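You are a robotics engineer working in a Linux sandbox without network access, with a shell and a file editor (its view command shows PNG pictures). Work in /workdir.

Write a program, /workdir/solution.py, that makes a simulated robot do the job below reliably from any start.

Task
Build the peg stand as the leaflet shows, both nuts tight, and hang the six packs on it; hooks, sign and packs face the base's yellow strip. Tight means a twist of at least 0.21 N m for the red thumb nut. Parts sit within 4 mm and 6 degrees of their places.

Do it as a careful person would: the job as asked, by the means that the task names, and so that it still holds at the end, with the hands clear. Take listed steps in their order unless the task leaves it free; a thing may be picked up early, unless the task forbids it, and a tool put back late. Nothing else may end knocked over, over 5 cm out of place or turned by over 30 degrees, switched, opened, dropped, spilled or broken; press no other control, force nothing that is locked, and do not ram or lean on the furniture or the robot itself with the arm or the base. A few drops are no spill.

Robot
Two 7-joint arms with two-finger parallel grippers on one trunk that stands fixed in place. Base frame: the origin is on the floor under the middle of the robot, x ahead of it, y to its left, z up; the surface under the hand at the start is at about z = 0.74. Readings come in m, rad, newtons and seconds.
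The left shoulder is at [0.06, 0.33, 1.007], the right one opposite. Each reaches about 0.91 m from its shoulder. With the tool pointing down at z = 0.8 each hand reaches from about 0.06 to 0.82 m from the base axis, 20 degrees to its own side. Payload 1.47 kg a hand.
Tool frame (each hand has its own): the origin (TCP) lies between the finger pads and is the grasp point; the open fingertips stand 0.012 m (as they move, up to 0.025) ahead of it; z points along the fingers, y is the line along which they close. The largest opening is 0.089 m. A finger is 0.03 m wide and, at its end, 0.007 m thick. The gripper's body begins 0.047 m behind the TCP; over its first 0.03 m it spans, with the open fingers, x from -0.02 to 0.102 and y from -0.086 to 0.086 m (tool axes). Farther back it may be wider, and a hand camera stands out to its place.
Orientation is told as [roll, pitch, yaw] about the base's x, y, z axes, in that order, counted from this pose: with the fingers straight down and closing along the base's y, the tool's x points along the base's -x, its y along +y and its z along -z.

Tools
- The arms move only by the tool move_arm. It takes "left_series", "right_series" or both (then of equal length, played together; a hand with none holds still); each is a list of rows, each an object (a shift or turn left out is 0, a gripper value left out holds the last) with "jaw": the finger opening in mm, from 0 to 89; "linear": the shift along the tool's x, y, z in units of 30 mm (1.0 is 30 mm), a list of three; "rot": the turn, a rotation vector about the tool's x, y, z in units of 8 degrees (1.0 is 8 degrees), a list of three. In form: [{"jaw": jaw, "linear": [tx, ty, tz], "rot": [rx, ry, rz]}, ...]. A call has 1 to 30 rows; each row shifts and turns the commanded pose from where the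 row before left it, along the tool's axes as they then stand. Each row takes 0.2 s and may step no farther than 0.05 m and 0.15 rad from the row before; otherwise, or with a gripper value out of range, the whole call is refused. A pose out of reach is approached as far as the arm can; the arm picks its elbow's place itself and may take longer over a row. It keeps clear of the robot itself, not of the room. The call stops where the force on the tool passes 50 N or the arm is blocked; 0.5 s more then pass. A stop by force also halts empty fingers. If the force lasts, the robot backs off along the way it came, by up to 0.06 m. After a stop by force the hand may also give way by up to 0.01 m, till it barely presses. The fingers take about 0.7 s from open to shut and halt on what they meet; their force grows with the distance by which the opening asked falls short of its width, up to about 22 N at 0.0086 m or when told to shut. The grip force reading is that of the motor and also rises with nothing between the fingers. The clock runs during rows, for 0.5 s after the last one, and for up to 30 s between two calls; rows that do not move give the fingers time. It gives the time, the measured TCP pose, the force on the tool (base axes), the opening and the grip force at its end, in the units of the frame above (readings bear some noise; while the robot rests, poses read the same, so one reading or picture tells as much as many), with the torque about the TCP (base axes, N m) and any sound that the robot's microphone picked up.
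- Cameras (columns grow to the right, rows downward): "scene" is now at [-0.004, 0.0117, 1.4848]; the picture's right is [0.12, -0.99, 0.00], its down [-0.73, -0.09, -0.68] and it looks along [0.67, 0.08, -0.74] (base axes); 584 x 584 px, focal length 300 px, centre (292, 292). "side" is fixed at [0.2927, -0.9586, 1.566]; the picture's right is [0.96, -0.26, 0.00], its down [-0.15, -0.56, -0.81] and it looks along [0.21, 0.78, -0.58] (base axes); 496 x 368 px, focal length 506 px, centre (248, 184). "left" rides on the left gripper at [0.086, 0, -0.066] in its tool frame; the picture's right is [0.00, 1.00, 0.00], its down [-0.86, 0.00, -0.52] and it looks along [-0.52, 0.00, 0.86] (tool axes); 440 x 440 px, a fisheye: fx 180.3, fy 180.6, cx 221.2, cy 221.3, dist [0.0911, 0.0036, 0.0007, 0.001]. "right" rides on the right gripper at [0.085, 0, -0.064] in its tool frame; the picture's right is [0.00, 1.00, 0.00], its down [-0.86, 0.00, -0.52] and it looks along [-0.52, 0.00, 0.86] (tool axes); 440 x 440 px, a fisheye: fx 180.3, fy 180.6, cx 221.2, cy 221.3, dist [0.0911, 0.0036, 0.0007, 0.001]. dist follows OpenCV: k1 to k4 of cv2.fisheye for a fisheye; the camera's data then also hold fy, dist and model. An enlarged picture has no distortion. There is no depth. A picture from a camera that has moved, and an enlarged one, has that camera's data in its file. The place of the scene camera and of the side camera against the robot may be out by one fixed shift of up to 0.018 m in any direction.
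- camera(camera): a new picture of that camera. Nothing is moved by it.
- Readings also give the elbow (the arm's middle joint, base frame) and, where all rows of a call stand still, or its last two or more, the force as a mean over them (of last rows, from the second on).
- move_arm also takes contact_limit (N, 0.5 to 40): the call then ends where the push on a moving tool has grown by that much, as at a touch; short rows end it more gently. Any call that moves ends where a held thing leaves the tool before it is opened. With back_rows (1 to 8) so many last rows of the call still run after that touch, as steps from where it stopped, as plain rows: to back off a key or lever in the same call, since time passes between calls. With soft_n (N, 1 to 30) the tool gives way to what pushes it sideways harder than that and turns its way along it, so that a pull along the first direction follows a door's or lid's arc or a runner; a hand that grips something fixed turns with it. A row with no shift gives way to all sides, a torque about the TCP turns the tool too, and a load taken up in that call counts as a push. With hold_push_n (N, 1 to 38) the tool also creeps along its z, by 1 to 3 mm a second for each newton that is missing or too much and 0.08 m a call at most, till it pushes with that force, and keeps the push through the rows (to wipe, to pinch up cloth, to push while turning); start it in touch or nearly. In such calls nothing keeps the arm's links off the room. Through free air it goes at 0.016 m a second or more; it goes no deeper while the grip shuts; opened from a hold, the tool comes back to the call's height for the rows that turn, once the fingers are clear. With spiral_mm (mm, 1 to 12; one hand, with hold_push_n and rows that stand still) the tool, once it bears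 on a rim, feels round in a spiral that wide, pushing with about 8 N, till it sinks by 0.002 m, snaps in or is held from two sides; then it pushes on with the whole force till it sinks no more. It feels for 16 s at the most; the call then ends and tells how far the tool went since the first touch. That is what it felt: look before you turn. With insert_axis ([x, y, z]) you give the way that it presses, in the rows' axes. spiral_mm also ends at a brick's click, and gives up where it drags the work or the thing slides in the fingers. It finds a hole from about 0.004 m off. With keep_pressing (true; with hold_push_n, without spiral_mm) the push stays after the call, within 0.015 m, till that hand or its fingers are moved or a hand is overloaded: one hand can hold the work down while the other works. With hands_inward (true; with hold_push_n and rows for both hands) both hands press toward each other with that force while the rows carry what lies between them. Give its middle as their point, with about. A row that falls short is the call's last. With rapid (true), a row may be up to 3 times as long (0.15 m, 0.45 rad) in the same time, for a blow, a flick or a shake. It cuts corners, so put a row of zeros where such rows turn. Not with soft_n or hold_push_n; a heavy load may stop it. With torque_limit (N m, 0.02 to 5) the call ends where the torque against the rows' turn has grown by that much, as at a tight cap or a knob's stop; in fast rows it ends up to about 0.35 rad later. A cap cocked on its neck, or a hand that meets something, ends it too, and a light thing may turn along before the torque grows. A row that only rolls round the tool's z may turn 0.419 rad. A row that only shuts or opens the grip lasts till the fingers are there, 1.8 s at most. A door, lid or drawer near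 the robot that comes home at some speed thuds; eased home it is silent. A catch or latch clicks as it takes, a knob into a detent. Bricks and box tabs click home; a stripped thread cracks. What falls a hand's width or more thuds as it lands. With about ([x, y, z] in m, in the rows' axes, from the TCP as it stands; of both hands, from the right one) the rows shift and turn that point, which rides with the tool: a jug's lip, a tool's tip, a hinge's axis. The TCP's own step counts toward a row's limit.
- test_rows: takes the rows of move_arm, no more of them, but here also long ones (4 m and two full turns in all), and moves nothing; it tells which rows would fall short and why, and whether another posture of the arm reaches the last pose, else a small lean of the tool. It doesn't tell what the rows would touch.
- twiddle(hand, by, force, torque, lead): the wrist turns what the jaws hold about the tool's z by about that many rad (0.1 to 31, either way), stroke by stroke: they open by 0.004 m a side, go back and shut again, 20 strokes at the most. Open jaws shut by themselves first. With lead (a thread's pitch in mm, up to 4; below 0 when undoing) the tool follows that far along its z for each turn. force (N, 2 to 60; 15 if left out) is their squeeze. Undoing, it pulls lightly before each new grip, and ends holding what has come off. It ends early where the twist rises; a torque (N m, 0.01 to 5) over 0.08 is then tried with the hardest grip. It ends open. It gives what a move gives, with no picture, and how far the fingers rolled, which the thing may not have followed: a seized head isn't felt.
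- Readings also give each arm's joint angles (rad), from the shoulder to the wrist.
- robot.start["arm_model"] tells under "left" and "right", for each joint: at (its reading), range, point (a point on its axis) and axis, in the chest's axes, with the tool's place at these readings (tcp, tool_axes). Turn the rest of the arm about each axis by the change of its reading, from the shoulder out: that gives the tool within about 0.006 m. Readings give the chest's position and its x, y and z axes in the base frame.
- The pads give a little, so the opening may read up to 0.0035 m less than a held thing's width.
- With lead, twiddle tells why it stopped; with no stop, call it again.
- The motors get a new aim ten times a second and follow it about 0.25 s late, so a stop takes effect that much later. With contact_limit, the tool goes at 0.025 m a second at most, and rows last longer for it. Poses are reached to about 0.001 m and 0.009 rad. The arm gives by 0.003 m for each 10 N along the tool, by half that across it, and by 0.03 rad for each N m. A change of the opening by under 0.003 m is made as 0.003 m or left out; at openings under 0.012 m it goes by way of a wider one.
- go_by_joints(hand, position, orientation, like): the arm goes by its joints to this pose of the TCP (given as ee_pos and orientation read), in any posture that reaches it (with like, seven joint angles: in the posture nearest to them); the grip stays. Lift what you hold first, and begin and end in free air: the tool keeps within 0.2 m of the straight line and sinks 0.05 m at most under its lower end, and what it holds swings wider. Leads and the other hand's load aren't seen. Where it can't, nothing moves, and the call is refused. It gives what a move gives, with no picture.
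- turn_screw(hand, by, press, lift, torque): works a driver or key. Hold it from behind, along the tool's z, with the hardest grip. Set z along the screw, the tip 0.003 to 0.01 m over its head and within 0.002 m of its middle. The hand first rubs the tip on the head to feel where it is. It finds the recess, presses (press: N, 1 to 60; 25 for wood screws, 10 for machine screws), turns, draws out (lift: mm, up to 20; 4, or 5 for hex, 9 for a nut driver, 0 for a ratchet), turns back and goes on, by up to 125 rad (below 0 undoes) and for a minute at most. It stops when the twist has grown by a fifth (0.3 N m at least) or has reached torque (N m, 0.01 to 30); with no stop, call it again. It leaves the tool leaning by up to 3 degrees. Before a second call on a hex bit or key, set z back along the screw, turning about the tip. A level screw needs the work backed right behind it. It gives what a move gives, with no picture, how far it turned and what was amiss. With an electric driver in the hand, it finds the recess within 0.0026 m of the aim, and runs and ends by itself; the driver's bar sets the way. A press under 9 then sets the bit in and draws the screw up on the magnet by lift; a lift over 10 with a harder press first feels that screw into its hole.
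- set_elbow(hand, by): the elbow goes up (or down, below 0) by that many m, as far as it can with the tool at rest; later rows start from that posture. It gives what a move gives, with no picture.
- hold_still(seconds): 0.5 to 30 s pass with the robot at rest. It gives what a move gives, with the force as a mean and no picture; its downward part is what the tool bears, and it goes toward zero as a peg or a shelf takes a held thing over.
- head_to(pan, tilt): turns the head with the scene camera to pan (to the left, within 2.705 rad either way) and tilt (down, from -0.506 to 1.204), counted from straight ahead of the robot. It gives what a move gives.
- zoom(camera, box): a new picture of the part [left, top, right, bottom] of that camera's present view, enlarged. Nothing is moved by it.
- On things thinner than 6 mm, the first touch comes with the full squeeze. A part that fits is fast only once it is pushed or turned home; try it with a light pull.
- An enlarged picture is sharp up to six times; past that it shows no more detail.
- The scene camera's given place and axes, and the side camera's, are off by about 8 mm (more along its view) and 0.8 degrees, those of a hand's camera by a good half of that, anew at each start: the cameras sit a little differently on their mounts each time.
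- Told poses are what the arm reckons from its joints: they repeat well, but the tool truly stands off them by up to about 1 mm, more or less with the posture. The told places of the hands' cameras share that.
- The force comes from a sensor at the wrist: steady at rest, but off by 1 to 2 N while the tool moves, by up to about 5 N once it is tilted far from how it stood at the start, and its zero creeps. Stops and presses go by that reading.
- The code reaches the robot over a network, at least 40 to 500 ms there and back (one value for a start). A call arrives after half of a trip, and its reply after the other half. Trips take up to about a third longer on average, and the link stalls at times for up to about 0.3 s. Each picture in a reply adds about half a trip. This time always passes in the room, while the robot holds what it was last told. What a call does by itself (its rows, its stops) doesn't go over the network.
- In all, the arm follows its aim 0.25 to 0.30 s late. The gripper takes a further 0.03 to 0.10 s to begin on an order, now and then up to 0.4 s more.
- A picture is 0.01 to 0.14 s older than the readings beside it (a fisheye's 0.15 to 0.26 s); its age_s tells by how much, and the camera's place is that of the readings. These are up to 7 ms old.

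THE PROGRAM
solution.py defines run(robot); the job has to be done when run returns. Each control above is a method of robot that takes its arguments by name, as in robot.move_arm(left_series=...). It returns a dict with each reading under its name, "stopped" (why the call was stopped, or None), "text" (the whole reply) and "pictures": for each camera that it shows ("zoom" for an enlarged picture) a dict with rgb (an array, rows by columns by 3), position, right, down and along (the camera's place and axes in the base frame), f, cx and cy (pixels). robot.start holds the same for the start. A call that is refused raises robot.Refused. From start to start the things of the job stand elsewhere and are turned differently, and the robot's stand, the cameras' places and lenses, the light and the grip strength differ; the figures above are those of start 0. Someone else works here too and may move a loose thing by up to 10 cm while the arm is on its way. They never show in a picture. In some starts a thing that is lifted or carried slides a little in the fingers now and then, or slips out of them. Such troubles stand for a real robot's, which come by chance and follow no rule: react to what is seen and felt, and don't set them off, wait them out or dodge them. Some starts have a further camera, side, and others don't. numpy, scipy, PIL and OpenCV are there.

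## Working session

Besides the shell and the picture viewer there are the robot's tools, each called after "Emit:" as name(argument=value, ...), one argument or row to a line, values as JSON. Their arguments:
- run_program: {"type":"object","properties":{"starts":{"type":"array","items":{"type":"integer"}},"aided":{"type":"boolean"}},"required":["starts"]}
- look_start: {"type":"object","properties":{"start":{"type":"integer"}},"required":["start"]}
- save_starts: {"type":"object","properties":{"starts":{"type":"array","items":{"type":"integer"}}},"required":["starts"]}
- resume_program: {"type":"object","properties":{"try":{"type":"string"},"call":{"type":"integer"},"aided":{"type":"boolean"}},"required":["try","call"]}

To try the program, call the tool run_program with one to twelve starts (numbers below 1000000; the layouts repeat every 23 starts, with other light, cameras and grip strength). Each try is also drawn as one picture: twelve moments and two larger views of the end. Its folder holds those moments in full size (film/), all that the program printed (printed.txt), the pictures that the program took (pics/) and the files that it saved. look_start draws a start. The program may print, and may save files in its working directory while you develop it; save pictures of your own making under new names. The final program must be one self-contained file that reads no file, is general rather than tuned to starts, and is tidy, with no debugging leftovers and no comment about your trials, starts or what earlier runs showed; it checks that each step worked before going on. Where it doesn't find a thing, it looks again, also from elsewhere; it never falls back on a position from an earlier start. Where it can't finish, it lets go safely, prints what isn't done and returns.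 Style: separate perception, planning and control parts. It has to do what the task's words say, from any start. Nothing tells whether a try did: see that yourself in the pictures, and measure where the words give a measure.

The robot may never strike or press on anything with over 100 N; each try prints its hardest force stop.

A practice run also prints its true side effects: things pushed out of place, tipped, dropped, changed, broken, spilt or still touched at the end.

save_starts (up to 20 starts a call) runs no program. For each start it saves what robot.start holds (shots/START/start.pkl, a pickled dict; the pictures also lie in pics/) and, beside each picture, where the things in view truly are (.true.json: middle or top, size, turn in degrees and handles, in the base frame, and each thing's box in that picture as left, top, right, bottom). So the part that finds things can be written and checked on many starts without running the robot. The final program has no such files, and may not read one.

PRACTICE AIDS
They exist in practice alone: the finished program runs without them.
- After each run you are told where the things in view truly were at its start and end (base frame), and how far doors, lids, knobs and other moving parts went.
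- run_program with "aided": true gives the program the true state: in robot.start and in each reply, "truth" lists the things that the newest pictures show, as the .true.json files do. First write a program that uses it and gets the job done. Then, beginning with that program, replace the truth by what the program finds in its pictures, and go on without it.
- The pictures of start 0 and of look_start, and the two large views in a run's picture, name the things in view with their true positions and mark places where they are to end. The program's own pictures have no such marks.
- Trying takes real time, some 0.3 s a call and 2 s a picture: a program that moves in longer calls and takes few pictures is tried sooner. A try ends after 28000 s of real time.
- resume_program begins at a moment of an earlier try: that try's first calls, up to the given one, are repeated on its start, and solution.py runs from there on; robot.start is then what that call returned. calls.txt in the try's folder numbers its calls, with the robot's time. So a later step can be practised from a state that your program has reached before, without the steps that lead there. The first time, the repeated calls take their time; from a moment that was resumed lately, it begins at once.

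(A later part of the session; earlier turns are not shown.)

```bash
cd /workdir && cat src/c_vision.py src/d_world.py
```

```text
# ---------------------------------------------------------------------------
# Perception: pictures and fitting of shapes to their edges
# ---------------------------------------------------------------------------

HUES = {'red': (1, 13, 0.45), 'wood': (30, 12, 0.28), 'yellow': (53, 11, 0.5),  # hue, its spread, least saturation
        'green': (128, 24, 0.33), 'blue': (220, 22, 0.36), 'pink': (335, 14, 0.24)}
WOBBLE = {'post': 1.0, 'hook': 2.5, 'pack': 2.0, 'nut': 9.0, 'leaflet': 2.0}


class Camera:
    """What has been learnt about a camera: the correction of its told pose and its reading of the grey table."""

    def __init__(self, name):
        self.name, self.mount, self.grey = name, np.eye(4), np.full(3, 125.0)


def ramp(values, level, width):
    return np.clip((values - level) / width + 0.5, 0, 1)


def picture_pose(picture):
    axes = np.column_stack([picture[k] for k in ('right', 'down', 'along')])
    return frame(picture['position'], turn(rotvec(axes)))


class View:
    """One pinhole picture. `screens` are the parts of the robot that may hide things in it."""

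    def __init__(self, camera, picture, screens=()):
        self.camera, self.screens = camera, list(screens)
        self.rgb = np.asarray(picture['rgb'], np.uint8)
        self.smooth = cv2.GaussianBlur(self.rgb.astype(np.float32), (0, 0), 0.8)
        self.told = picture_pose(picture)
        self.f = picture['f']
        self.centre = np.array([picture['cx'], picture['cy']]) - 0.5
        self.size = np.array(self.rgb.shape[1::-1])
        self.error = np.eye(4)
        self._colours = {}

    @property
    def pose(self):
        return self.told @ self.camera.mount @ self.error

    def project(self, points):
        points = np.asarray(points)
        x, y, z = apply(inverse(self.pose), points.reshape(-1, 3)).T
        scale = self.f / np.maximum(z, 1e-3)
        return np.stack([x * scale + self.centre[0], y * scale + self.centre[1]], 1).reshape(*points.shape[:-1], 2)

    def shows(self, pixels, margin=2):
        (u, v), (right, bottom) = np.moveaxis(pixels, -1, 0), self.size - 1 - margin
        return (u >= margin) & (v >= margin) & (u < right) & (v < bottom)

    def sample(self, pixels, image=None):
        image = self.smooth if image is None else image
        listed = pixels.reshape(-1, 2).astype(np.float32)
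        padded = np.vstack([listed, np.zeros((-len(listed) % 256 + 256, 2), np.float32)])
        values = cv2.remap(image, padded.reshape(-1, 256, 2), None, cv2.INTER_LINEAR,
                           borderMode=cv2.BORDER_REPLICATE)
        values = values.reshape((-1,) + image.shape[2:])[:len(listed)]
        return values.reshape(pixels.shape[:-1] + image.shape[2:])

    def hsv(self):
        return cv2.split(cv2.cvtColor((self.smooth / self.camera.grey).astype(np.float32), cv2.COLOR_RGB2HSV))

    def colour(self, name):
        """A picture of how clearly each pixel has the named colour, from 0 to 1."""
        if name not in self._colours:
            hue, saturation, value = self.hsv
            dull = 1 - ramp(saturation, 0.24, 0.1)
            if name in HUES:
                middle, width, least = HUES[name]
                off = np.abs((hue - middle + 180) % 360 - 180)
                share = (1 - ramp(off, width, 6)) * ramp(saturation, least, 0.12) * ramp(value, 0.2, 0.1)
            elif name == 'tinted':
                share = 1 - dull
            elif name == 'goods':
                share = np.max([self.colour(colour) for colour in COLOURS], 0)
            elif name == 'white':
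                share = dull * ramp(value, 1.17, 0.25)
            elif name == 'black':
                share = (1 - ramp(saturation, 0.4, 0.15)) * (1 - ramp(value, 0.6, 0.15))
            else:
                share = dull * ramp(value, 0.62, 0.1) * (1 - ramp(value, 1.35, 0.2))
            self._colours[name] = share.astype(np.float32)
        return self._colours[name]


def hidden(points, eye, bodies, grow):
    """Which points have one of the bodies between them and the eye."""
    blocked = np.zeros(len(points), bool)
    sight = eye - points
    for body in bodies:
        to_middle = body.middle - points
        share = np.clip((to_middle * sight).sum(1) / (sight ** 2).sum(1), 0, 1)
        if not np.any(np.linalg.norm(to_middle - share[:, None] * sight, axis=1) < body.shape.radius + MM):
            continue
        to_local = inverse(body.pose)
        start = apply(to_local, points)[:, None]
        way = apply(to_local, eye) - start
        way[np.abs(way) < 1e-9] = 1e-9
        near = (body.shape.solids[:, 0] - grow - start) / way
        far = (body.shape.solids[:, 1] + grow - start) / way
        enter, leave = np.minimum(near, far).max(2), np.maximum(near, far).min(2)
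        blocked |= ((enter < leave) & (leave > 0) & (enter < 1)).any(1)
    return blocked


class Outline:
    """The edge points of a body that a view should show, with their normals in the picture."""

    def __init__(self, body, view, others=(), margin=3):
        shape, eye = body.shape, view.pose[:3, 3]
        sideways = np.cross(shape.tangents, apply(inverse(body.pose), eye) - shape.points)
        sideways /= np.linalg.norm(sideways, axis=1, keepdims=True) + 1e-12
        local = shape.points + shape.radii[:, None] * sideways
        world = apply(body.pose, local)
        pixels = view.project(world)
        depth = (world - eye) @ view.pose[:3, 2]
        along = view.project(apply(body.pose, local + 0.1 * MM * shape.tangents)) - pixels
        length = np.linalg.norm(along, axis=1) + 1e-12
        keep = np.flatnonzero(view.shows(pixels, margin) & (depth > 0.02)
                              & (length * depth / view.f > 0.025 * MM))
        keep = keep[~hidden(world[keep], eye, [body], -0.2 * MM)]
        keep = keep[~hidden(world[keep], eye, others, -0.3 * MM)]
        keep = keep[~hidden(world[keep], eye, view.screens, 0.0)]
        self.view, self.index = view, keep
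        self.local, self.pixels, self.depth = local[keep], pixels[keep], depth[keep]
        self.normals = along[keep][:, ::-1] * (1, -1) / length[keep, None]

        self.scale = view.f / np.median(self.depth) if len(keep) else 0.0

    def jacobians(self, pose):
        """How the points move along their normals (px) with a twist of the body and of the camera."""
        to_camera = inverse(self.view.pose) @ pose
        seen = apply(to_camera, self.local)
        pull = np.c_[self.normals, -(self.normals * seen[:, :2]).sum(1) / seen[:, 2]] * self.view.f / seen[:, 2:]
        own = pull @ to_camera[:3, :3]
        return np.c_[own, np.cross(self.local, own)], -np.c_[pull, np.cross(seen, pull)]

    def profiles(self, span):
        """The colour's slope, and how clear an edge that makes, at each pixel within span along the normals."""
        steps = np.arange(-span - 1, span + 2.0)
        lanes = self.normals[:, ::-1] * (1, -1)
        spots = self.pixels[:, None] + steps[None, :, None] * self.normals[:, None]
        colour = sum(self.view.sample(spots + k * lanes[:, None]) for k in (-1.5, 0, 1.5)) / 3
        slope = np.linalg.norm(colour[:, 2:] - colour[:, :-2], axis=2)
        return slope, slope / (slope + 6 + 0.1 * colour[:, 1:-1].mean(2))

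    def find_edges(self, reach):
        """Offset along each normal to the likeliest edge within reach (px), and its clarity."""
        span = int(math.ceil(reach)) + 1
        steps = np.arange(-span, span + 1.0)
        slope, clarity = self.profiles(span)
        peak = (slope[:, 1:-1] >= slope[:, :-2]) & (slope[:, 1:-1] > slope[:, 2:])
        merit = peak * clarity[:, 1:-1] ** 2 * np.exp(-(steps[1:-1] / (reach + 0.5)) ** 2)
        best, rows = merit.argmax(1) + 1, np.arange(len(slope))
        low, top, high = (slope[rows, best + k] for k in (-1, 0, 1))
        offset = steps[best] + np.clip(0.5 * (high - low) / (2 * top - low - high + 1e-6), -1, 1)
        return offset, ramp(clarity[rows, best], 0.5, 0.4) * (merit.max(1) > 0)


def play(x=0.0, y=0.0, z=0.0, roll=0.0, pitch=0.0, yaw=0.0, about=UP):
    """How far a pose may be off (mm, degrees) along and about the axes of a frame, as columns of twists."""
    twists = np.kron(np.eye(2), about[:3, :3])
    twists[:3, 3:] = np.cross(about[:3, 3], about[:3, :3].T).T
    return twists * (x * MM, y * MM, z * MM, roll * DEG, pitch * DEG, yaw * DEG)


def level_play(body, side, height=0.0):
    """Play of a thing that lies or stands somewhere and may be off sideways by so many mm."""
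    yaw, lean = min(side * MM / body.shape.radius / DEG, 12), WOBBLE.get(body.kind, 0.0)
    return play(side, side, height, lean, lean, yaw, frame(body.shape.middle, body.pose[:3, :3].T))


MOUNT_PLAY = play(6, 6, 10, 0.8, 0.8, 0.8)
VIEW_PLAY = play(0.4, 0.4, 0.4, 0.05, 0.05, 0.05)


def fit(bodies, plays, views, others=(), cameras=(), reach=(1.5, 1.0, 0.6, 0.5), view_play=VIEW_PLAY):
    """Moves the bodies, the views and the mounts of the given cameras until the edges match.

    Each is drawn toward its pose at the call, as loosely as its play allows. `reach` is how far edges
    are sought in each round (mm). Gives for each body the share of its edges that was found.
    """
    slots = ([(body, 'pose') for body in bodies] + [(view, 'error') for view in views]
             + [(camera, 'mount') for camera in cameras])
    plays = list(plays) + [view_play] * len(views) + [MOUNT_PLAY] * len(cameras)
    anchors = [body.pose for body in bodies] + [np.eye(4)] * (len(slots) - len(bodies))
    state = np.concatenate([np.linalg.pinv(p) @ twist_between(anchor, getattr(*slot))
                            for p, anchor, slot in zip(plays, anchors, slots)])
    support = np.zeros((len(bodies), 2))
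    for metres in np.array(reach) * MM:
        blocks = []
        support[:] = 0
        for (i, body), (j, view) in itertools.product(enumerate(bodies), enumerate(views, len(bodies))):
            line = Outline(body, view, [b for b in list(bodies) + list(others) if b is not body])
            if len(line.index) < 4:
                continue
            pixels = max(metres * line.scale, 1.5)
            offset, clarity = line.find_edges(pixels)
            by_body, by_camera = line.jacobians(body.pose)
            columns = [(i, by_body), (j, by_camera)]
            columns += [(k, by_camera) for k, slot in enumerate(slots) if slot[0] is view.camera]
            jacobian = np.zeros((len(offset), len(state)))
            for k, part in columns:
                jacobian[:, 6 * k:6 * k + 6] = part @ plays[k]
            weight = clarity / (0.25 + (0.15 * MM * line.scale) ** 2) * min(1.0, 40 / len(offset))
            blocks.append((jacobian, offset, weight, np.full(len(offset), max(pixels / 3, 0.6))))
            found = (clarity > 0.25) & (np.abs(offset) < max(1.3, 0.5 * MM * line.scale))
            support[i] += found.sum(), len(found)
        if not blocks:
            break
        jacobian, offset, weight, spread = (np.concatenate(part) for part in zip(*blocks))
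        step = np.zeros(len(state))
        for widen in (2.0, 1.4, 1.0, 1.0):
            robust = weight / (1 + ((offset - jacobian @ step) / (widen * spread)) ** 2) ** 2
            normal = jacobian.T @ (jacobian * robust[:, None]) + np.eye(len(state))
            step = np.linalg.solve(normal, jacobian.T @ (robust * offset) - state)
        state += step
        for slot, p, part in zip(slots, plays, step.reshape(-1, 6)):
            setattr(*slot, nudged(getattr(*slot), p @ part))
    return support[:, 0] / np.maximum(support[:, 1], 12)


def likeness(shape, poses, views, others=None):
    """How well the colours in the views agree with the shape at each pose, up to 1.

    With `others`, marks that they or the robot hide at the first pose are left out.
    """
    poses = np.reshape(poses, (-1, 4, 4)).astype(np.float32)
    if not shape.marks:
        return np.zeros(len(poses))
    colours, points, weights, faces, other_faces = (np.array(column) for column in zip(*shape.marks))
    always = ~faces.any(1)
    signed = np.column_stack([np.maximum(weights, 0), np.maximum(-weights, 0)])
    found, sought = np.zeros((2, len(poses), 2))
    for view, first in itertools.product(views, range(0, len(poses), 4000)):
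        part = slice(first, first + 4000)
        axes, places = poses[part, :3, :3], poses[part, :3, 3]
        pixels = view.project(points @ axes.swapaxes(1, 2) + places[:, None])
        to_eye = np.einsum('nij,ni->nj', axes, view.pose[:3, 3] - places) - shape.middle
        counted = view.shows(pixels) & (always | ((to_eye @ faces.T > 0) != (to_eye @ other_faces.T > 0)))
        if others is not None:
            counted &= ~hidden(apply(poses[0], points), view.pose[:3, 3], list(others) + view.screens, -MM)
        shown = np.zeros(counted.shape)
        for name in set(colours):
            shown[:, colours == name] = view.sample(pixels[:, colours == name], view.colour(name))
        found[part] += (shown * counted) @ signed
        sought[part] += counted @ signed
    return found / np.maximum(sought, 0.3 * signed.sum(0) + 1e-9) @ (1.0, -0.8)


SCATTER = np.vstack([np.zeros(6), np.random.default_rng(0).uniform(-1, 1, (2500, 6))])


def snap(body, freedom, views, others=(), rounds=3):
    """Tries poses all over the freedom, then ever closer round the best, and moves the body there."""
    others = [b for b in others if b is not body]
    for shrink in 0.4 ** np.arange(rounds):
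        twists = shrink * SCATTER @ freedom.T
        merit, total = np.zeros(len(twists)), 1e-9
        for view in views:
            line = Outline(body, view, others)
            if len(line.index) < 4:
                continue
            moves = twists @ line.jacobians(body.pose)[0].T
            span = int(min(np.abs(moves).max(), 120)) + 2
            blur = max(moves.std() / 6, 1.0)
            profile = ramp(line.profiles(span)[1], 0.5, 0.4).astype(np.float32)
            profile = cv2.dilate(profile, np.ones((1, 2 * int(blur / 2) + 1), np.uint8))
            profile = cv2.GaussianBlur(profile, (2 * int(1.5 * blur) + 1, 1), blur / 2)
            columns = np.clip(np.rint(moves).astype(int) + span, 0, 2 * span)
            merit += profile[np.arange(len(profile)), columns].sum(1)
            total += len(profile)
        poses = np.tile(np.eye(4), (len(twists), 1, 1))
        poses[:, :3, :3], poses[:, :3, 3] = turn(twists[:, 3:]), twists[:, :3]
        poses = body.pose @ poses
        merit = merit / total - 0.01 * shrink * (SCATTER ** 2) @ freedom.any(0)
        best = np.argsort(-merit)[:400]
        body.pose = poses[best[np.argmax(merit[best] + 0.5 * likeness(body.shape, poses[best], views, others))]]


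def reconsider(body, near, far, views, others, margin):
    """Moves a body within the far play, but only to where it matches clearly better than within the near one."""
    others = [other for other in others if other is not body]
    believed, rival = body.at(body.pose), body.at(body.pose)
    snap(rival, far, views, others)
    supports = [fit([each], [near], views, others, view_play=play())[0] for each in (believed, rival)]
    if supports[1] > supports[0] + margin:
        body.pose = rival.pose


def learn_grey(views, points):
    """Sets the camera's grey from the dull colours at these points of the table."""
    pixels = [view.project(points) for view in views]
    colours = np.vstack([view.sample(p[view.shows(p)]) for view, p in zip(views, pixels)])
    colours = colours[np.ptp(colours, axis=1) < 0.25 * colours.max(1)]
    order = np.argsort(colours.sum(1))
    views[0].camera.grey = np.median(colours[order[len(order) // 2:len(order) * 3 // 4]], axis=0)


def grid(xs, ys, step):
    x, y = np.meshgrid(np.arange(*xs, step), np.arange(*ys, step), indexing='ij')
    return np.stack([x.ravel(), y.ravel(), np.full(x.size, TABLE_Z)], 1)


def vote(shape, view, places, rests, claimed, count):
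    """The likeliest distinct poses of a shape that rests at one of the places, but not in claimed pixels."""
    main = np.array([mark.point for mark in shape.marks if mark.weight > 0 and mark.colour == shape.colour])
    free = view.colour(shape.colour) * ~claimed
    steps = 4 * int(np.clip(shape.radius / 0.007, 4, 24))
    poses = [np.zeros((0, 4, 4))]
    size = 1 + 2 * int(0.4 * np.ptp(main, axis=0).max() * view.f / np.linalg.norm(view.pose[:3, 3] - places.mean(0)))
    around = cv2.blur(free, (size, size))
    for rest in rests:
        repeats = shape.folds if abs(rest[2, 2]) > 0.99 else 1
        near = places[view.sample(view.project(places + apply(rest, main).mean(0) * EZ), around) > 0.03]
        for yaw in np.arange(steps // repeats) * 2 * math.pi / steps:
            turned = spin(EZ, yaw) @ rest
            pixels = view.project(near[:, None] + apply(turned, main[np.linspace(0, len(main) - 1, 7).astype(int)]))
            likely = near[(view.sample(pixels, free) * view.shows(pixels)).mean(1) > 0.45]
            poses.append(moved(np.tile(turned, (len(likely), 1, 1)), likely))
    poses = np.concatenate(poses)
    merit, chosen = likeness(shape, poses, [view]) + 0.12 * (poses[:, 2, 2] > 0.99), []
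    middles = poses[:, :3, :3] @ shape.middle + poses[:, :3, 3]
    while len(chosen) < count and len(poses) and merit.max() > 0.2:
        best = merit.argmax()
        chosen.append(poses[best])
        if shape.folds > 4:
            alike = poses[:, :3, 2] @ poses[best, :3, 2] > 0.85
        else:
            alike = np.einsum('nij,ij->n', poses[:, :3, :3], poses[best, :3, :3]) > 2.4
        merit[alike & (np.linalg.norm(middles - middles[best], axis=1) < 0.025)] = 0
    return chosen


def silhouettes(view, bodies):
    """The pixels that the bodies cover."""
    mask = np.zeros(view.rgb.shape[:2], np.uint8)
    for body in bodies:
        corners = apply(body.pose, body.shape.corners()).reshape(-1, 8, 3)
        for box in corners[((corners - view.pose[:3, 3]) @ view.pose[:3, 2]).min(1) > 0.01]:
            cv2.fillConvexPoly(mask, cv2.convexHull(np.rint(view.project(box)).astype(np.int32)), 1)
    return mask > 0


def locate(shape, guess, views, others, side, height=0.0, rough=False):
    """A body of this shape fitted to the views near the guess, and how well it matches them, up to 1."""
    body = Body(shape, guess)
    if rough:
        snap(body, level_play(body, side, height), views, others, rounds=1)
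    snap(body, level_play(body, side, height), views, others)
    support = fit([body], [level_play(body, side / 2, height / 2)], views, others, view_play=play())[0]
    merit = (support + 2 * likeness(shape, body.pose, views, others)[0]) / 3
    return body, max(merit, support) if shape.kind in ('post', 'hook') else merit


# ---------------------------------------------------------------------------
# Perception: what stands where
# ---------------------------------------------------------------------------

FIXTURES = ('board', 'tray', 'leaflet')
FLOORS = {'board': 12 * MM, 'tray': 4 * MM, 'base': SOCKET_FLOOR * MM}
HOMES = {'post': ('board', [mm(x, 80, 12) for x in (-45, 45)]),
         'hook': ('board', [mm(x, 0, 43) for x in (-60, 0, 60)]),
         'pack': ('tray', [mm(x, y, 4) for x, y in TRAY_PLACES])}
WORK_AREA = ((0.2, 0.95), (-0.6, 0.62))
CELL = 2.5 * MM
MAP_POINTS = grid(*WORK_AREA, CELL).reshape(len(np.arange(*WORK_AREA[0], CELL)), -1, 3)
FOUND = 0.5


class Mishap(Exception):
    """A step did not go as planned; the scene has to be looked at anew."""


class World:
    """What is known about the things on the table."""

    def __init__(self):
        self.bodies = []
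        self.clutter = np.zeros(MAP_POINTS.shape[:2], np.uint8)

    def one(self, kind):
        return next((body for body in self.bodies if body.kind == kind), None)

    def mounted(self, slot):
        if slot.host is None:
            return self.one('base')
        return next((body for body in self.bodies if body.slot is slot), None)

    def loose(self, shape):
        return [body for body in self.bodies if body.shape is shape and body.slot is None]

    def others(self, *left_out):
        return [body for body in self.bodies if body not in left_out]

    def forget(self, body):
        self.bodies = self.others(body)

    def lacks(self, shape):
        wanted = max(1, sum(slot.shape is shape for slot in STEPS))
        return wanted - sum(body.shape is shape for body in self.bodies)

    def put_base(self, pose):
        """Moves the base together with all that is mounted on it."""
        base = self.one('base')
        shift = pose @ inverse(base.pose)
        for body in self.bodies:
            if body is base or body.slot:
                body.pose = shift @ body.pose

    def goal(self, slot):
        """Where a slot's part belongs, going by its host."""
        return self.mounted(slot.host).pose @ inverse(slot.host.pose) @ slot.pose

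    def install(self, part, slot):
        part.pose, part.slot = self.goal(slot), slot

    def stand(self):
        """The rigid parts of the stand, as far as it is built, as one body; and all other bodies."""
        slots = [slot for slot in STEPS if slot.shape.kind in ('base', 'post', 'bar', 'sign') and self.mounted(slot)]
        shape = Shape('stand')
        for slot in slots:
            shape.include(slot.shape, slot.pose[:3, 3])
        return Body(shape, self.one('base').pose), self.others(*map(self.mounted, slots))

    def homes(self, shape):
        """The places in which a part of this kind is supplied."""
        kind, places = HOMES.get(shape.kind, (None, ()))
        holder = self.one(kind)
        if holder is None:
            return []
        return [holder.pose @ place @ spin(EZ, math.pi * k) for place in places for k in range(holder.shape.folds)]

    def on_floor(self, points):
        """The points set onto the table, or onto the board, tray or base where these cover it."""
        points = np.array(points)
        points[:, 2] = TABLE_Z
        for body in self.bodies:
            if body.kind in FLOORS:
                local = apply(inverse(body.pose), points)[:, :2]
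                low, high = body.shape.solids[0, :, :2]
                points[np.all((local > low) & (local < high), 1), 2] += FLOORS[body.kind]
        return points

    def room_map(self, bodies):
        """For each cell of the table, how far it lies from these bodies, from clutter and from the table's rim."""
        taken = self.clutter.copy()
        for box in (box for body in bodies for box in body.corners.reshape(-1, 8, 3)):
            cv2.fillConvexPoly(taken, cv2.convexHull(np.stack(cells(box)[::-1], 1).astype(np.int32)), 1)
        return cv2.distanceTransform(1 - taken, cv2.DIST_L2, 5) * CELL


def cells(points):
    """The rows and columns of the table's map in which the points lie."""
    index = np.rint((points[..., :2] - MAP_POINTS[0, 0, :2]) / CELL).astype(int)
    return tuple(np.moveaxis(np.clip(index, 0, np.array(MAP_POINTS.shape[:2]) - 1), -1, 0))


class Survey:
    """Brings the world up to date from a picture of much of the table."""

    def __init__(self, world, view):
        self.world, self.view = world, view

    def run(self):
        self.track()
        self.complete()

    def complete(self):
        """Looks for all that is missing, the large things first."""
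        for kind in ('base', *FIXTURES):
            self.seek(SHAPES[kind], self.votes)
        parts = [*PACKS.values(), *(SHAPES[kind] for kind in ('bar', 'sign', 'post', 'hook', 'nut'))]
        for guesses, shape in itertools.product((self.homes, self.homes, self.votes), parts):
            self.seek(shape, guesses)

    def exposed(self, body):
        """The share of a body that the picture should show."""
        points = apply(body.pose, body.shape.points[::4])
        screens = self.world.others(body) + self.view.screens
        return np.mean(self.view.shows(self.view.project(points))
                       & ~hidden(points, self.view.pose[:3, 3], screens, -MM))

    def track(self):
        """Follows things that have shifted a little, and forgets those that are gone from their places."""
        for body in list(self.world.bodies):
            if body.slot is not None or self.exposed(body) < 0.5:
                continue
            seen, merit = locate(body.shape, body.pose, [self.view], self.world.others(body), 7)
            if merit < 0.7 * FOUND:
                self.world.forget(body)
            elif merit > FOUND and np.abs(seen.corners - body.corners).max() > 5 * MM and body.kind != 'nut':
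                if body.kind == 'base':
                    self.world.put_base(seen.pose)
                body.pose = seen.pose

    def seek(self, shape, guesses):
        """Adds missing things of a shape from among the guessed poses."""
        if self.world.lacks(shape) > 0:
            rough = guesses == self.votes and shape.radius > 0.1
            found = [locate(shape, guess, [self.view], self.world.bodies, 20 if rough else 9, rough=rough)
                     for guess in guesses(shape) if self.has_room(Body(shape, guess), 12 * MM)]
            for body, merit in sorted(found, key=lambda pair: 0.08 * min(lean_of(pair[0].pose), 1) - pair[1]):
                if merit > FOUND and self.world.lacks(shape) > 0 and self.has_room(body, 6 * MM):
                    self.world.bodies.append(body)

    def has_room(self, body, overlap):
        """Whether the body could be there without sticking in another thing."""
        others = [other for other in self.world.bodies if (body.kind, other.kind) != ('post', 'board')]
        return body.clearance(others) > -overlap and all(
            np.linalg.norm(other.middle - body.middle) > 0.015 for other in others)

    def homes(self, shape):
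        homes = self.world.homes(shape)
        if shape.kind != 'pack':
            return homes
        return [home for home in homes if likeness(shape, home, [self.view], self.world.bodies)[0] > 0.2]

    def votes(self, shape):
        if not shape.marks:
            return []
        large = shape.kind in FIXTURES or shape.kind == 'base'
        xs, ys = WORK_AREA
        places = grid((xs[0], xs[1] + 0.2 * large), ys, (12 if large else 4 if shape.kind == 'nut' else 6) * MM)
        claims = [body for body in self.world.bodies if body.kind not in FLOORS or body.shape.colour == shape.colour]
        poses = vote(shape, self.view, places if large else self.world.on_floor(places), shape.rests + shape.leans,
                     silhouettes(self.view, claims + self.view.screens), 4 if large else 8)
        return poses + [pose @ spin(EZ, math.pi) for pose in poses[:1] if shape.kind == 'sign']

    def map_clutter(self):
        """Marks the cells that are not bare table, though no known thing covers them, and all before its edge."""
        pixels = self.view.project(MAP_POINTS)
        known = cv2.dilate(silhouettes(self.view, self.world.bodies).astype(np.uint8), np.ones((15, 15), np.uint8))
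        clutter = self.view.sample(pixels, self.view.colour('table') + known) < 0.5
        clutter = cv2.morphologyEx(clutter.astype(np.uint8), cv2.MORPH_OPEN, np.ones((2, 2), np.uint8))
        middle = np.abs(MAP_POINTS[0, :, 1]) < 0.25
        nearest = min(cells(body.corners)[0].min() for body in self.world.bodies)
        edge = max(np.flatnonzero(clutter[:nearest, middle].mean(1) > 0.4), default=0)
        clutter[:edge + 3] = clutter[-1] = clutter[:, [0, -1]] = 1
        self.world.clutter = clutter
```

```bash
cd /workdir && cat src/e_observer.py src/g_control.py
```

```text
MARG = 0.12
IN_HAND = {'post': (0.8, 0.7), 'bar': (1.2, 1.0), 'sign': (1.2, 1.0), 'hook': (0.4, 0.3), 'nut': (0.2, 0.5), 'pack': (0.2, 0.3)}
SEAT_PLAY = {'bar': play(0.6, 0.6, yaw=0.3), 'hook': play(0.8, 0.8, 0.4, 3, 1, 4)}


class Observer:
    """Takes the pictures and measures things in them."""

    def __init__(self, rig, world):
        self.rig, self.world = rig, world
        self.cameras = {name: Camera(name) for name in ('scene', 'left', 'right')}
        self.overview = None

    def hand_view(self, arm, points, margin):
        """An enlarged picture of the points from a hand's camera, or None if they lie outside its field."""
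        camera, lens = self.cameras[arm.name], arm.lens
        local = apply(inverse(arm.pose @ arm.eye @ camera.mount), np.reshape(points, (-1, 3)))
        sideways = np.linalg.norm(local[:, :2], axis=1, keepdims=True) + 1e-9
        angle = np.arctan2(sideways, local[:, 2:])
        bent = angle * np.polyval([*lens['dist'][::-1], 1], np.minimum(angle, 1.2) ** 2)
        if angle.min() > 62 * DEG:
            return None
        pixels = lens['f'] * bent * local[:, :2] / sideways + (lens['cx'], lens['cy'])
        size = lens['rgb'].shape[0]
        box = square_box(pixels, size, lens['f'] * margin / np.linalg.norm(local, axis=1).min(), 0.3 * size, 0.1 * size)
        fingers = Body(hand_shape(round(arm.width), whole=False), arm.pose)
        return View(camera, self.rig.zoom(arm.name, box), [fingers])

    def scene_view(self, point, margin):
        """An enlarged picture of a point from the head, or None if the robot is in the way."""
        eye, screens = self.overview.pose[:3, 3], self.rig.limbs()
        if hidden(np.array([point]), eye, screens, 0.0)[0]:
            return None
        size = self.overview.size[0]
        box = square_box(self.overview.project([point]), size, self.overview.f * margin / np.linalg.norm(eye - point))
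        return View(self.cameras['scene'], self.rig.zoom('scene', box), screens)

    def table_view(self):
        """The whole work area, put together from two enlarged pictures."""
        if self.overview is None:
            self.overview = View(self.cameras['scene'], self.rig.picture('scene'))
        (near, far), _ = WORK_AREA
        (u, top), (_, bottom) = self.overview.project([(far, 0, TABLE_Z + 0.15), (near, 0, TABLE_Z)])
        side = min(bottom - top, self.overview.size[0] / 2.2)
        left, right = (self.rig.zoom('scene', (x, top, x + side, top + side)) for x in (u - side, u))
        rgb = np.hstack([left['rgb'], right['rgb']])
        return View(self.cameras['scene'], {**left, 'rgb': rgb}, self.rig.limbs())

    def first_survey(self):
        """Finds things roughly, while the cameras' mounts are not known yet."""
        view = self.table_view()
        learn_grey([view], grid((0.45, 0.8), (-0.25, 0.25), 0.01))
        Survey(self.world, view).run()
        return view

    def calibrate(self, table_view, hand_views):
        """Learns how each camera truly sits from what they all see of the base, and finds things anew."""
        base = self.world.one('base')
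        for name in ('left', 'right'):
            learn_grey([view for view in hand_views if view.camera.name == name],
                       base.position + grid((-0.3, 0.15), (-0.25, 0.25), 0.01) * (1, 1, 0))
        views, cameras = [table_view, *hand_views], list(self.cameras.values())
        for view in views:
            seen, others = base.at(base.pose), self.world.others(base)
            snap(seen, play(35, 35, yaw=3), [view], others)
            snap(seen, play(5, 5, 12, 1, 1, 1), [view], others)
            fit([seen], [play(10, 10, 10, 1, 1, 1)], [view], others, reach=(3, 2, 1, 1), view_play=play())
            view.error = inverse(view.pose) @ base.pose @ inverse(seen.pose) @ view.pose
        fit([base], [play(30, 30, yaw=3)], views, self.world.others(base), cameras, reach=(1.5, 1.5, 1, 1))
        for _ in range(2):
            self.world.bodies = [base]
            Survey(self.world, table_view).complete()
            marks = [body for body in self.world.bodies if body.kind in ('base', 'bar', 'sign', 'board')]
            support = fit(marks, [level_play(body, 6) for body in marks], views, self.world.others(*marks), cameras,
                          reach=(3, 2, 1.2, 0.8, 0.6))
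        Survey(self.world, table_view).map_clutter()
        return support[0] > 0.35

    def survey(self):
        Survey(self.world, self.table_view()).run()

    def search(self, arm, point):
        """Looks for missing things round a point with a hand's camera."""
        Survey(self.world, self.hand_view(arm, point, 0.2)).run()

    def close_views(self, arm, points, margin):
        """Pictures of each point from the hand and from the head, as far as they see it."""
        views = [view for point in points
                 for view in (self.hand_view(arm, point, margin), self.scene_view(point, margin))]
        return [view for view in views if view]

    def inspect(self, arm, body):
        """Measures a loose thing from close by. Gives how far it is from where it was thought to be."""
        views = [view for view in [self.hand_view(arm, body.corners, 0.014)] if view]
        guesses = [body.pose]
        if body.kind == 'nut' and views:
            views += [view for view in [self.scene_view(body.middle, 0.03)] if view]
            places = self.world.on_floor(body.middle + grid((-0.02, 0.02), (-0.02, 0.02), 2 * MM) * (1, 1, 0))
            guesses += vote(body.shape, views[0], places, body.shape.rests + body.shape.leans,
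                            silhouettes(views[0], views[0].screens), 6)
        found = [locate(body.shape, guess, views, self.world.others(body), 8, 0.5) for guess in guesses]
        seen, merit = max(found, key=lambda pair: pair[1])
        if merit < 0.8 * FOUND:
            self.world.forget(body)
            raise Mishap(f'the {body.kind} is not where it was')
        before, body.pose = body.pose, seen.pose
        return before

    def examine(self, arm, views):
        """Finds out whether the held thing has slid in the fingers. Gives the play that it then has."""
        held = arm.held
        pads = inverse(held.pose) @ arm.pose @ mm(z=fingertip(arm.grip.width) - 6)
        downward = frame(axes=held.pose[:3, :3].T)
        shift, pivot = IN_HAND[held.kind]
        near = play(shift, 0.15, 0, 0.2, pivot, 0.2, pads) + play(z=shift / 2, about=downward)
        far = play(3, 0.3, 0, 0.4, 6, 0.4, pads) + play(z=20, about=downward)
        reconsider(held, near, far, views, self.world.bodies, MARG)
        arm.offset = inverse(arm.pose) @ held.pose
        return near

    def align(self, arm, slot):
        """Measures the stand and the held part together. Gives the pose in which the part belongs."""
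        world, held = self.world, arm.held
        views = self.close_views(arm, apply(world.goal(slot), slot.foci), 0.05)
        if held.kind in ('post', 'pack'):
            views.append(self.hand_view(arm, arm.pose[:3, 3], 0.035))
        in_hand = self.examine(arm, views)
        stand, others = world.stand()
        reconsider(stand, level_play(stand, 1.2), level_play(stand, 8), views, others, 0.15)
        support = fit([stand, held], [level_play(stand, 1.2), in_hand], views, [b for b in others if b is not held])
        arm.offset = inverse(arm.pose) @ held.pose
        if support[0] < 0.25:
            raise Mishap(f'the place of the {slot.name} is not to be seen')
        world.put_base(stand.pose)
        host = world.mounted(slot.host)
        if host.kind in SEAT_PLAY:
            host.pose = stand.pose @ slot.host.pose
            snap(host, SEAT_PLAY[host.kind], views, world.bodies)
            fit([host], [SEAT_PLAY[host.kind] / 2], views, world.others(host))
        return world.goal(slot)

    def confirm(self, arm, part, slot):
        """Whether the part that was let go sits in its slot."""
        goal = self.world.goal(slot)
        views = self.close_views(arm, [apply(goal, part.shape.middle)], min(part.shape.radius + 0.015, 0.16))
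        side, height = (1.5, 8) if part.kind == 'nut' else (6, 2)
        seen, merit = locate(part.shape, goal, views, self.world.others(part), side, height)
        part.pose = seen.pose
        return merit > 0.7 * FOUND and np.linalg.norm(seen.middle - apply(goal, part.shape.middle)) < 4 * MM


def square_box(pixels, size, margin, largest=math.inf, border=0.0):
    """A square round the pixels that lies inside the border of a picture of this size."""
    low, high = np.clip([pixels.min(0), pixels.max(0)], border, size - border)
    half = float(np.clip((high - low).max() / 2 + margin, size / 12, min(largest, size / 2 - border)))
    middle = np.clip((low + high) / 2, half + border, size - half - border)
    return (*(middle - half), *(middle + half))


# ---------------------------------------------------------------------------
# Control: the robot
# ---------------------------------------------------------------------------

ROW_SHIFT, ROW_TURN, ROWS_PER_CALL = 0.030, 8 * DEG, 30
FREE_STEP, CARRY_STEP, FINE_STEP, CREEP_STEP = 0.045, 0.028, 0.005, 0.002


def rows_through(poses, step):
    """Rows that lead from the first pose through the others; poses that lie close together share a row."""
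    rows, last = [], poses[0]
    for pose, following in zip(poses[1:], [*poses[2:], None]):
        if following is not None and step > FINE_STEP and np.all(np.array(gap(last, following)) < (step, 0.145)):
            continue
        distance, angle = gap(last, pose)
        count = max(1, math.ceil(distance / step), math.ceil(angle / 0.145))
        for k in range(count):
            twist = twist_between(blend(last, pose, k / count), blend(last, pose, (k + 1) / count))
            rows.append({'linear': (twist[:3] / ROW_SHIFT).tolist(), 'rot': (twist[3:] / ROW_TURN).tolist()})
        last = pose
    return rows


class Rig:
    """The robot and its latest readings."""

    def __init__(self, robot):
        self.robot, self.readings = robot, dict(robot.start)
        self.arms = [Arm(self, 'left', 1), Arm(self, 'right', -1)]

    def call(self, control, **arguments):
        """Works a control. Gives why it stopped, or an empty text."""
        reply = getattr(self.robot, control)(**arguments)
        self.readings.update(reply)
        for arm in self.arms:
            if arm.held:
                arm.held.pose = arm.pose @ arm.offset
        return reply['stopped'] or ''

    def play(self, series, **options):
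        """Plays rows, given by arm, in as many calls as they need."""
        for first in range(0, max(map(len, series.values())), ROWS_PER_CALL):
            stop = self.call('move_arm', **options, **{
                arm.name + '_series': rows[first:first + ROWS_PER_CALL] for arm, rows in series.items()})
            if stop:
                return stop
        return ''

    def picture(self, camera):
        return self.robot.camera(camera=camera)['pictures'][camera]

    def zoom(self, camera, box):
        return self.robot.zoom(camera=camera, box=[float(edge) for edge in box])['pictures']['zoom']

    def limbs(self):
        return [body for arm in self.arms for body in arm.limbs()]


class Arm:
    """One arm with its gripper, and what it holds: the body, the grip and the body's pose in the tool frame."""

    def __init__(self, rig, name, sign):
        self.rig, self.name, self.sign = rig, name, sign
        self.held = self.grip = self.offset = None
        start = rig.readings
        self.shoulder = np.array(start['chest position']) + start['arm_model'][name]['point'][1]
        self.lens = start['pictures'][name]
        self.eye = inverse(self.pose) @ picture_pose(self.lens)

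    def reading(self, name):
        return np.array(self.rig.readings[f'{self.name}_{name}'], float)

    @property
    def pose(self):
        axes = Rotation.from_euler('xyz', self.reading('orientation')).as_matrix() @ FINGERS_DOWN
        return frame(self.reading('ee_pos'), axes)

    @property
    def width(self):
        return float(np.clip(self.reading('grip_width') / MM, 0, 89))

    @property
    def joints(self):
        return self.reading('joint angles')

    @property
    def hand(self):
        return Body(hand_shape(round(self.width)), self.pose)

    def limbs(self):
        """The hand, the forearm and the upper arm."""
        joints = [self.pose[:3, 3] - WRIST_BACK * self.pose[:3, 2], self.reading('elbow'), self.shoulder]
        bodies = [self.hand]
        for a, b in zip(joints, joints[1:]):
            x = unit(b - a)
            y = unit(np.cross(EZ + 0.01 * EX, x))
            link = block('link', (-40, np.linalg.norm(b - a) / MM + 40), (-60, 60), (-65, 65))
            bodies.append(Body(link, frame(a, np.column_stack([x, y, np.cross(x, y)]))))
        return bodies

    def move(self, *poses, step=FINE_STEP, **options):
        return self.rig.play({self: rows_through([self.pose, *poses], step)}, **options)

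    def can_follow(self, poses):
        """Asks the robot whether the arm reaches all along a way."""
        picks = np.unique(np.linspace(0, len(poses) - 1, ROWS_PER_CALL + 1).round().astype(int))
        way = [self.pose] + [poses[k] for k in picks[1:]]
        twists = [twist_between(a, b) for a, b in zip(way, way[1:])]
        rows = [{'linear': (t[:3] / ROW_SHIFT).tolist(), 'rot': (t[3:] / ROW_TURN).tolist()} for t in twists]
        reply = self.rig.robot.test_rows(**{self.name + '_series': rows})
        return not any('fall short' in key for key in reply)

    def change_posture(self, like):
        """Swings the arm into the posture nearest to these joint angles, where the robot allows it."""
        with contextlib.suppress(self.rig.robot.Refused):
            self.rig.call('go_by_joints', hand=self.name, position=self.reading('ee_pos').tolist(),
                          orientation=self.reading('orientation').tolist(), like=[float(angle) for angle in like])

    def settle(self, pose, **options):
        """Moves to a pose close by and corrects what is left over."""
        for _ in range(3):
            distance, angle = gap(self.pose, pose)
            if distance < 0.6 * MM and angle < 0.6 * DEG:
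                break
            stop = self.move(pose, **options)
            if stop:
                return stop
        return ''

    def set_jaw(self, opening):
        return self.rig.play({self: [{'jaw': float(opening)}]})

    def take(self, body, grip):
        self.held, self.grip, self.offset = body, grip, inverse(grip.pose)
        body.pose = self.pose @ self.offset

    def grips_well(self):
        return abs(self.width - self.grip.width) < 1.3

    def grips_anything(self):
        return self.width > self.grip.squeeze + 1.3

    def let_go(self):
        self.set_jaw(self.grip.opening)
        self.held = None

    def feel_in(self, push, radius):
        """Presses down and feels round for the hole."""
        down = self.pose[:3, :3].T @ -EZ
        return self.rig.play({self: [{}] * 6}, hold_push_n=push, spiral_mm=radius, insert_axis=down.tolist())
```

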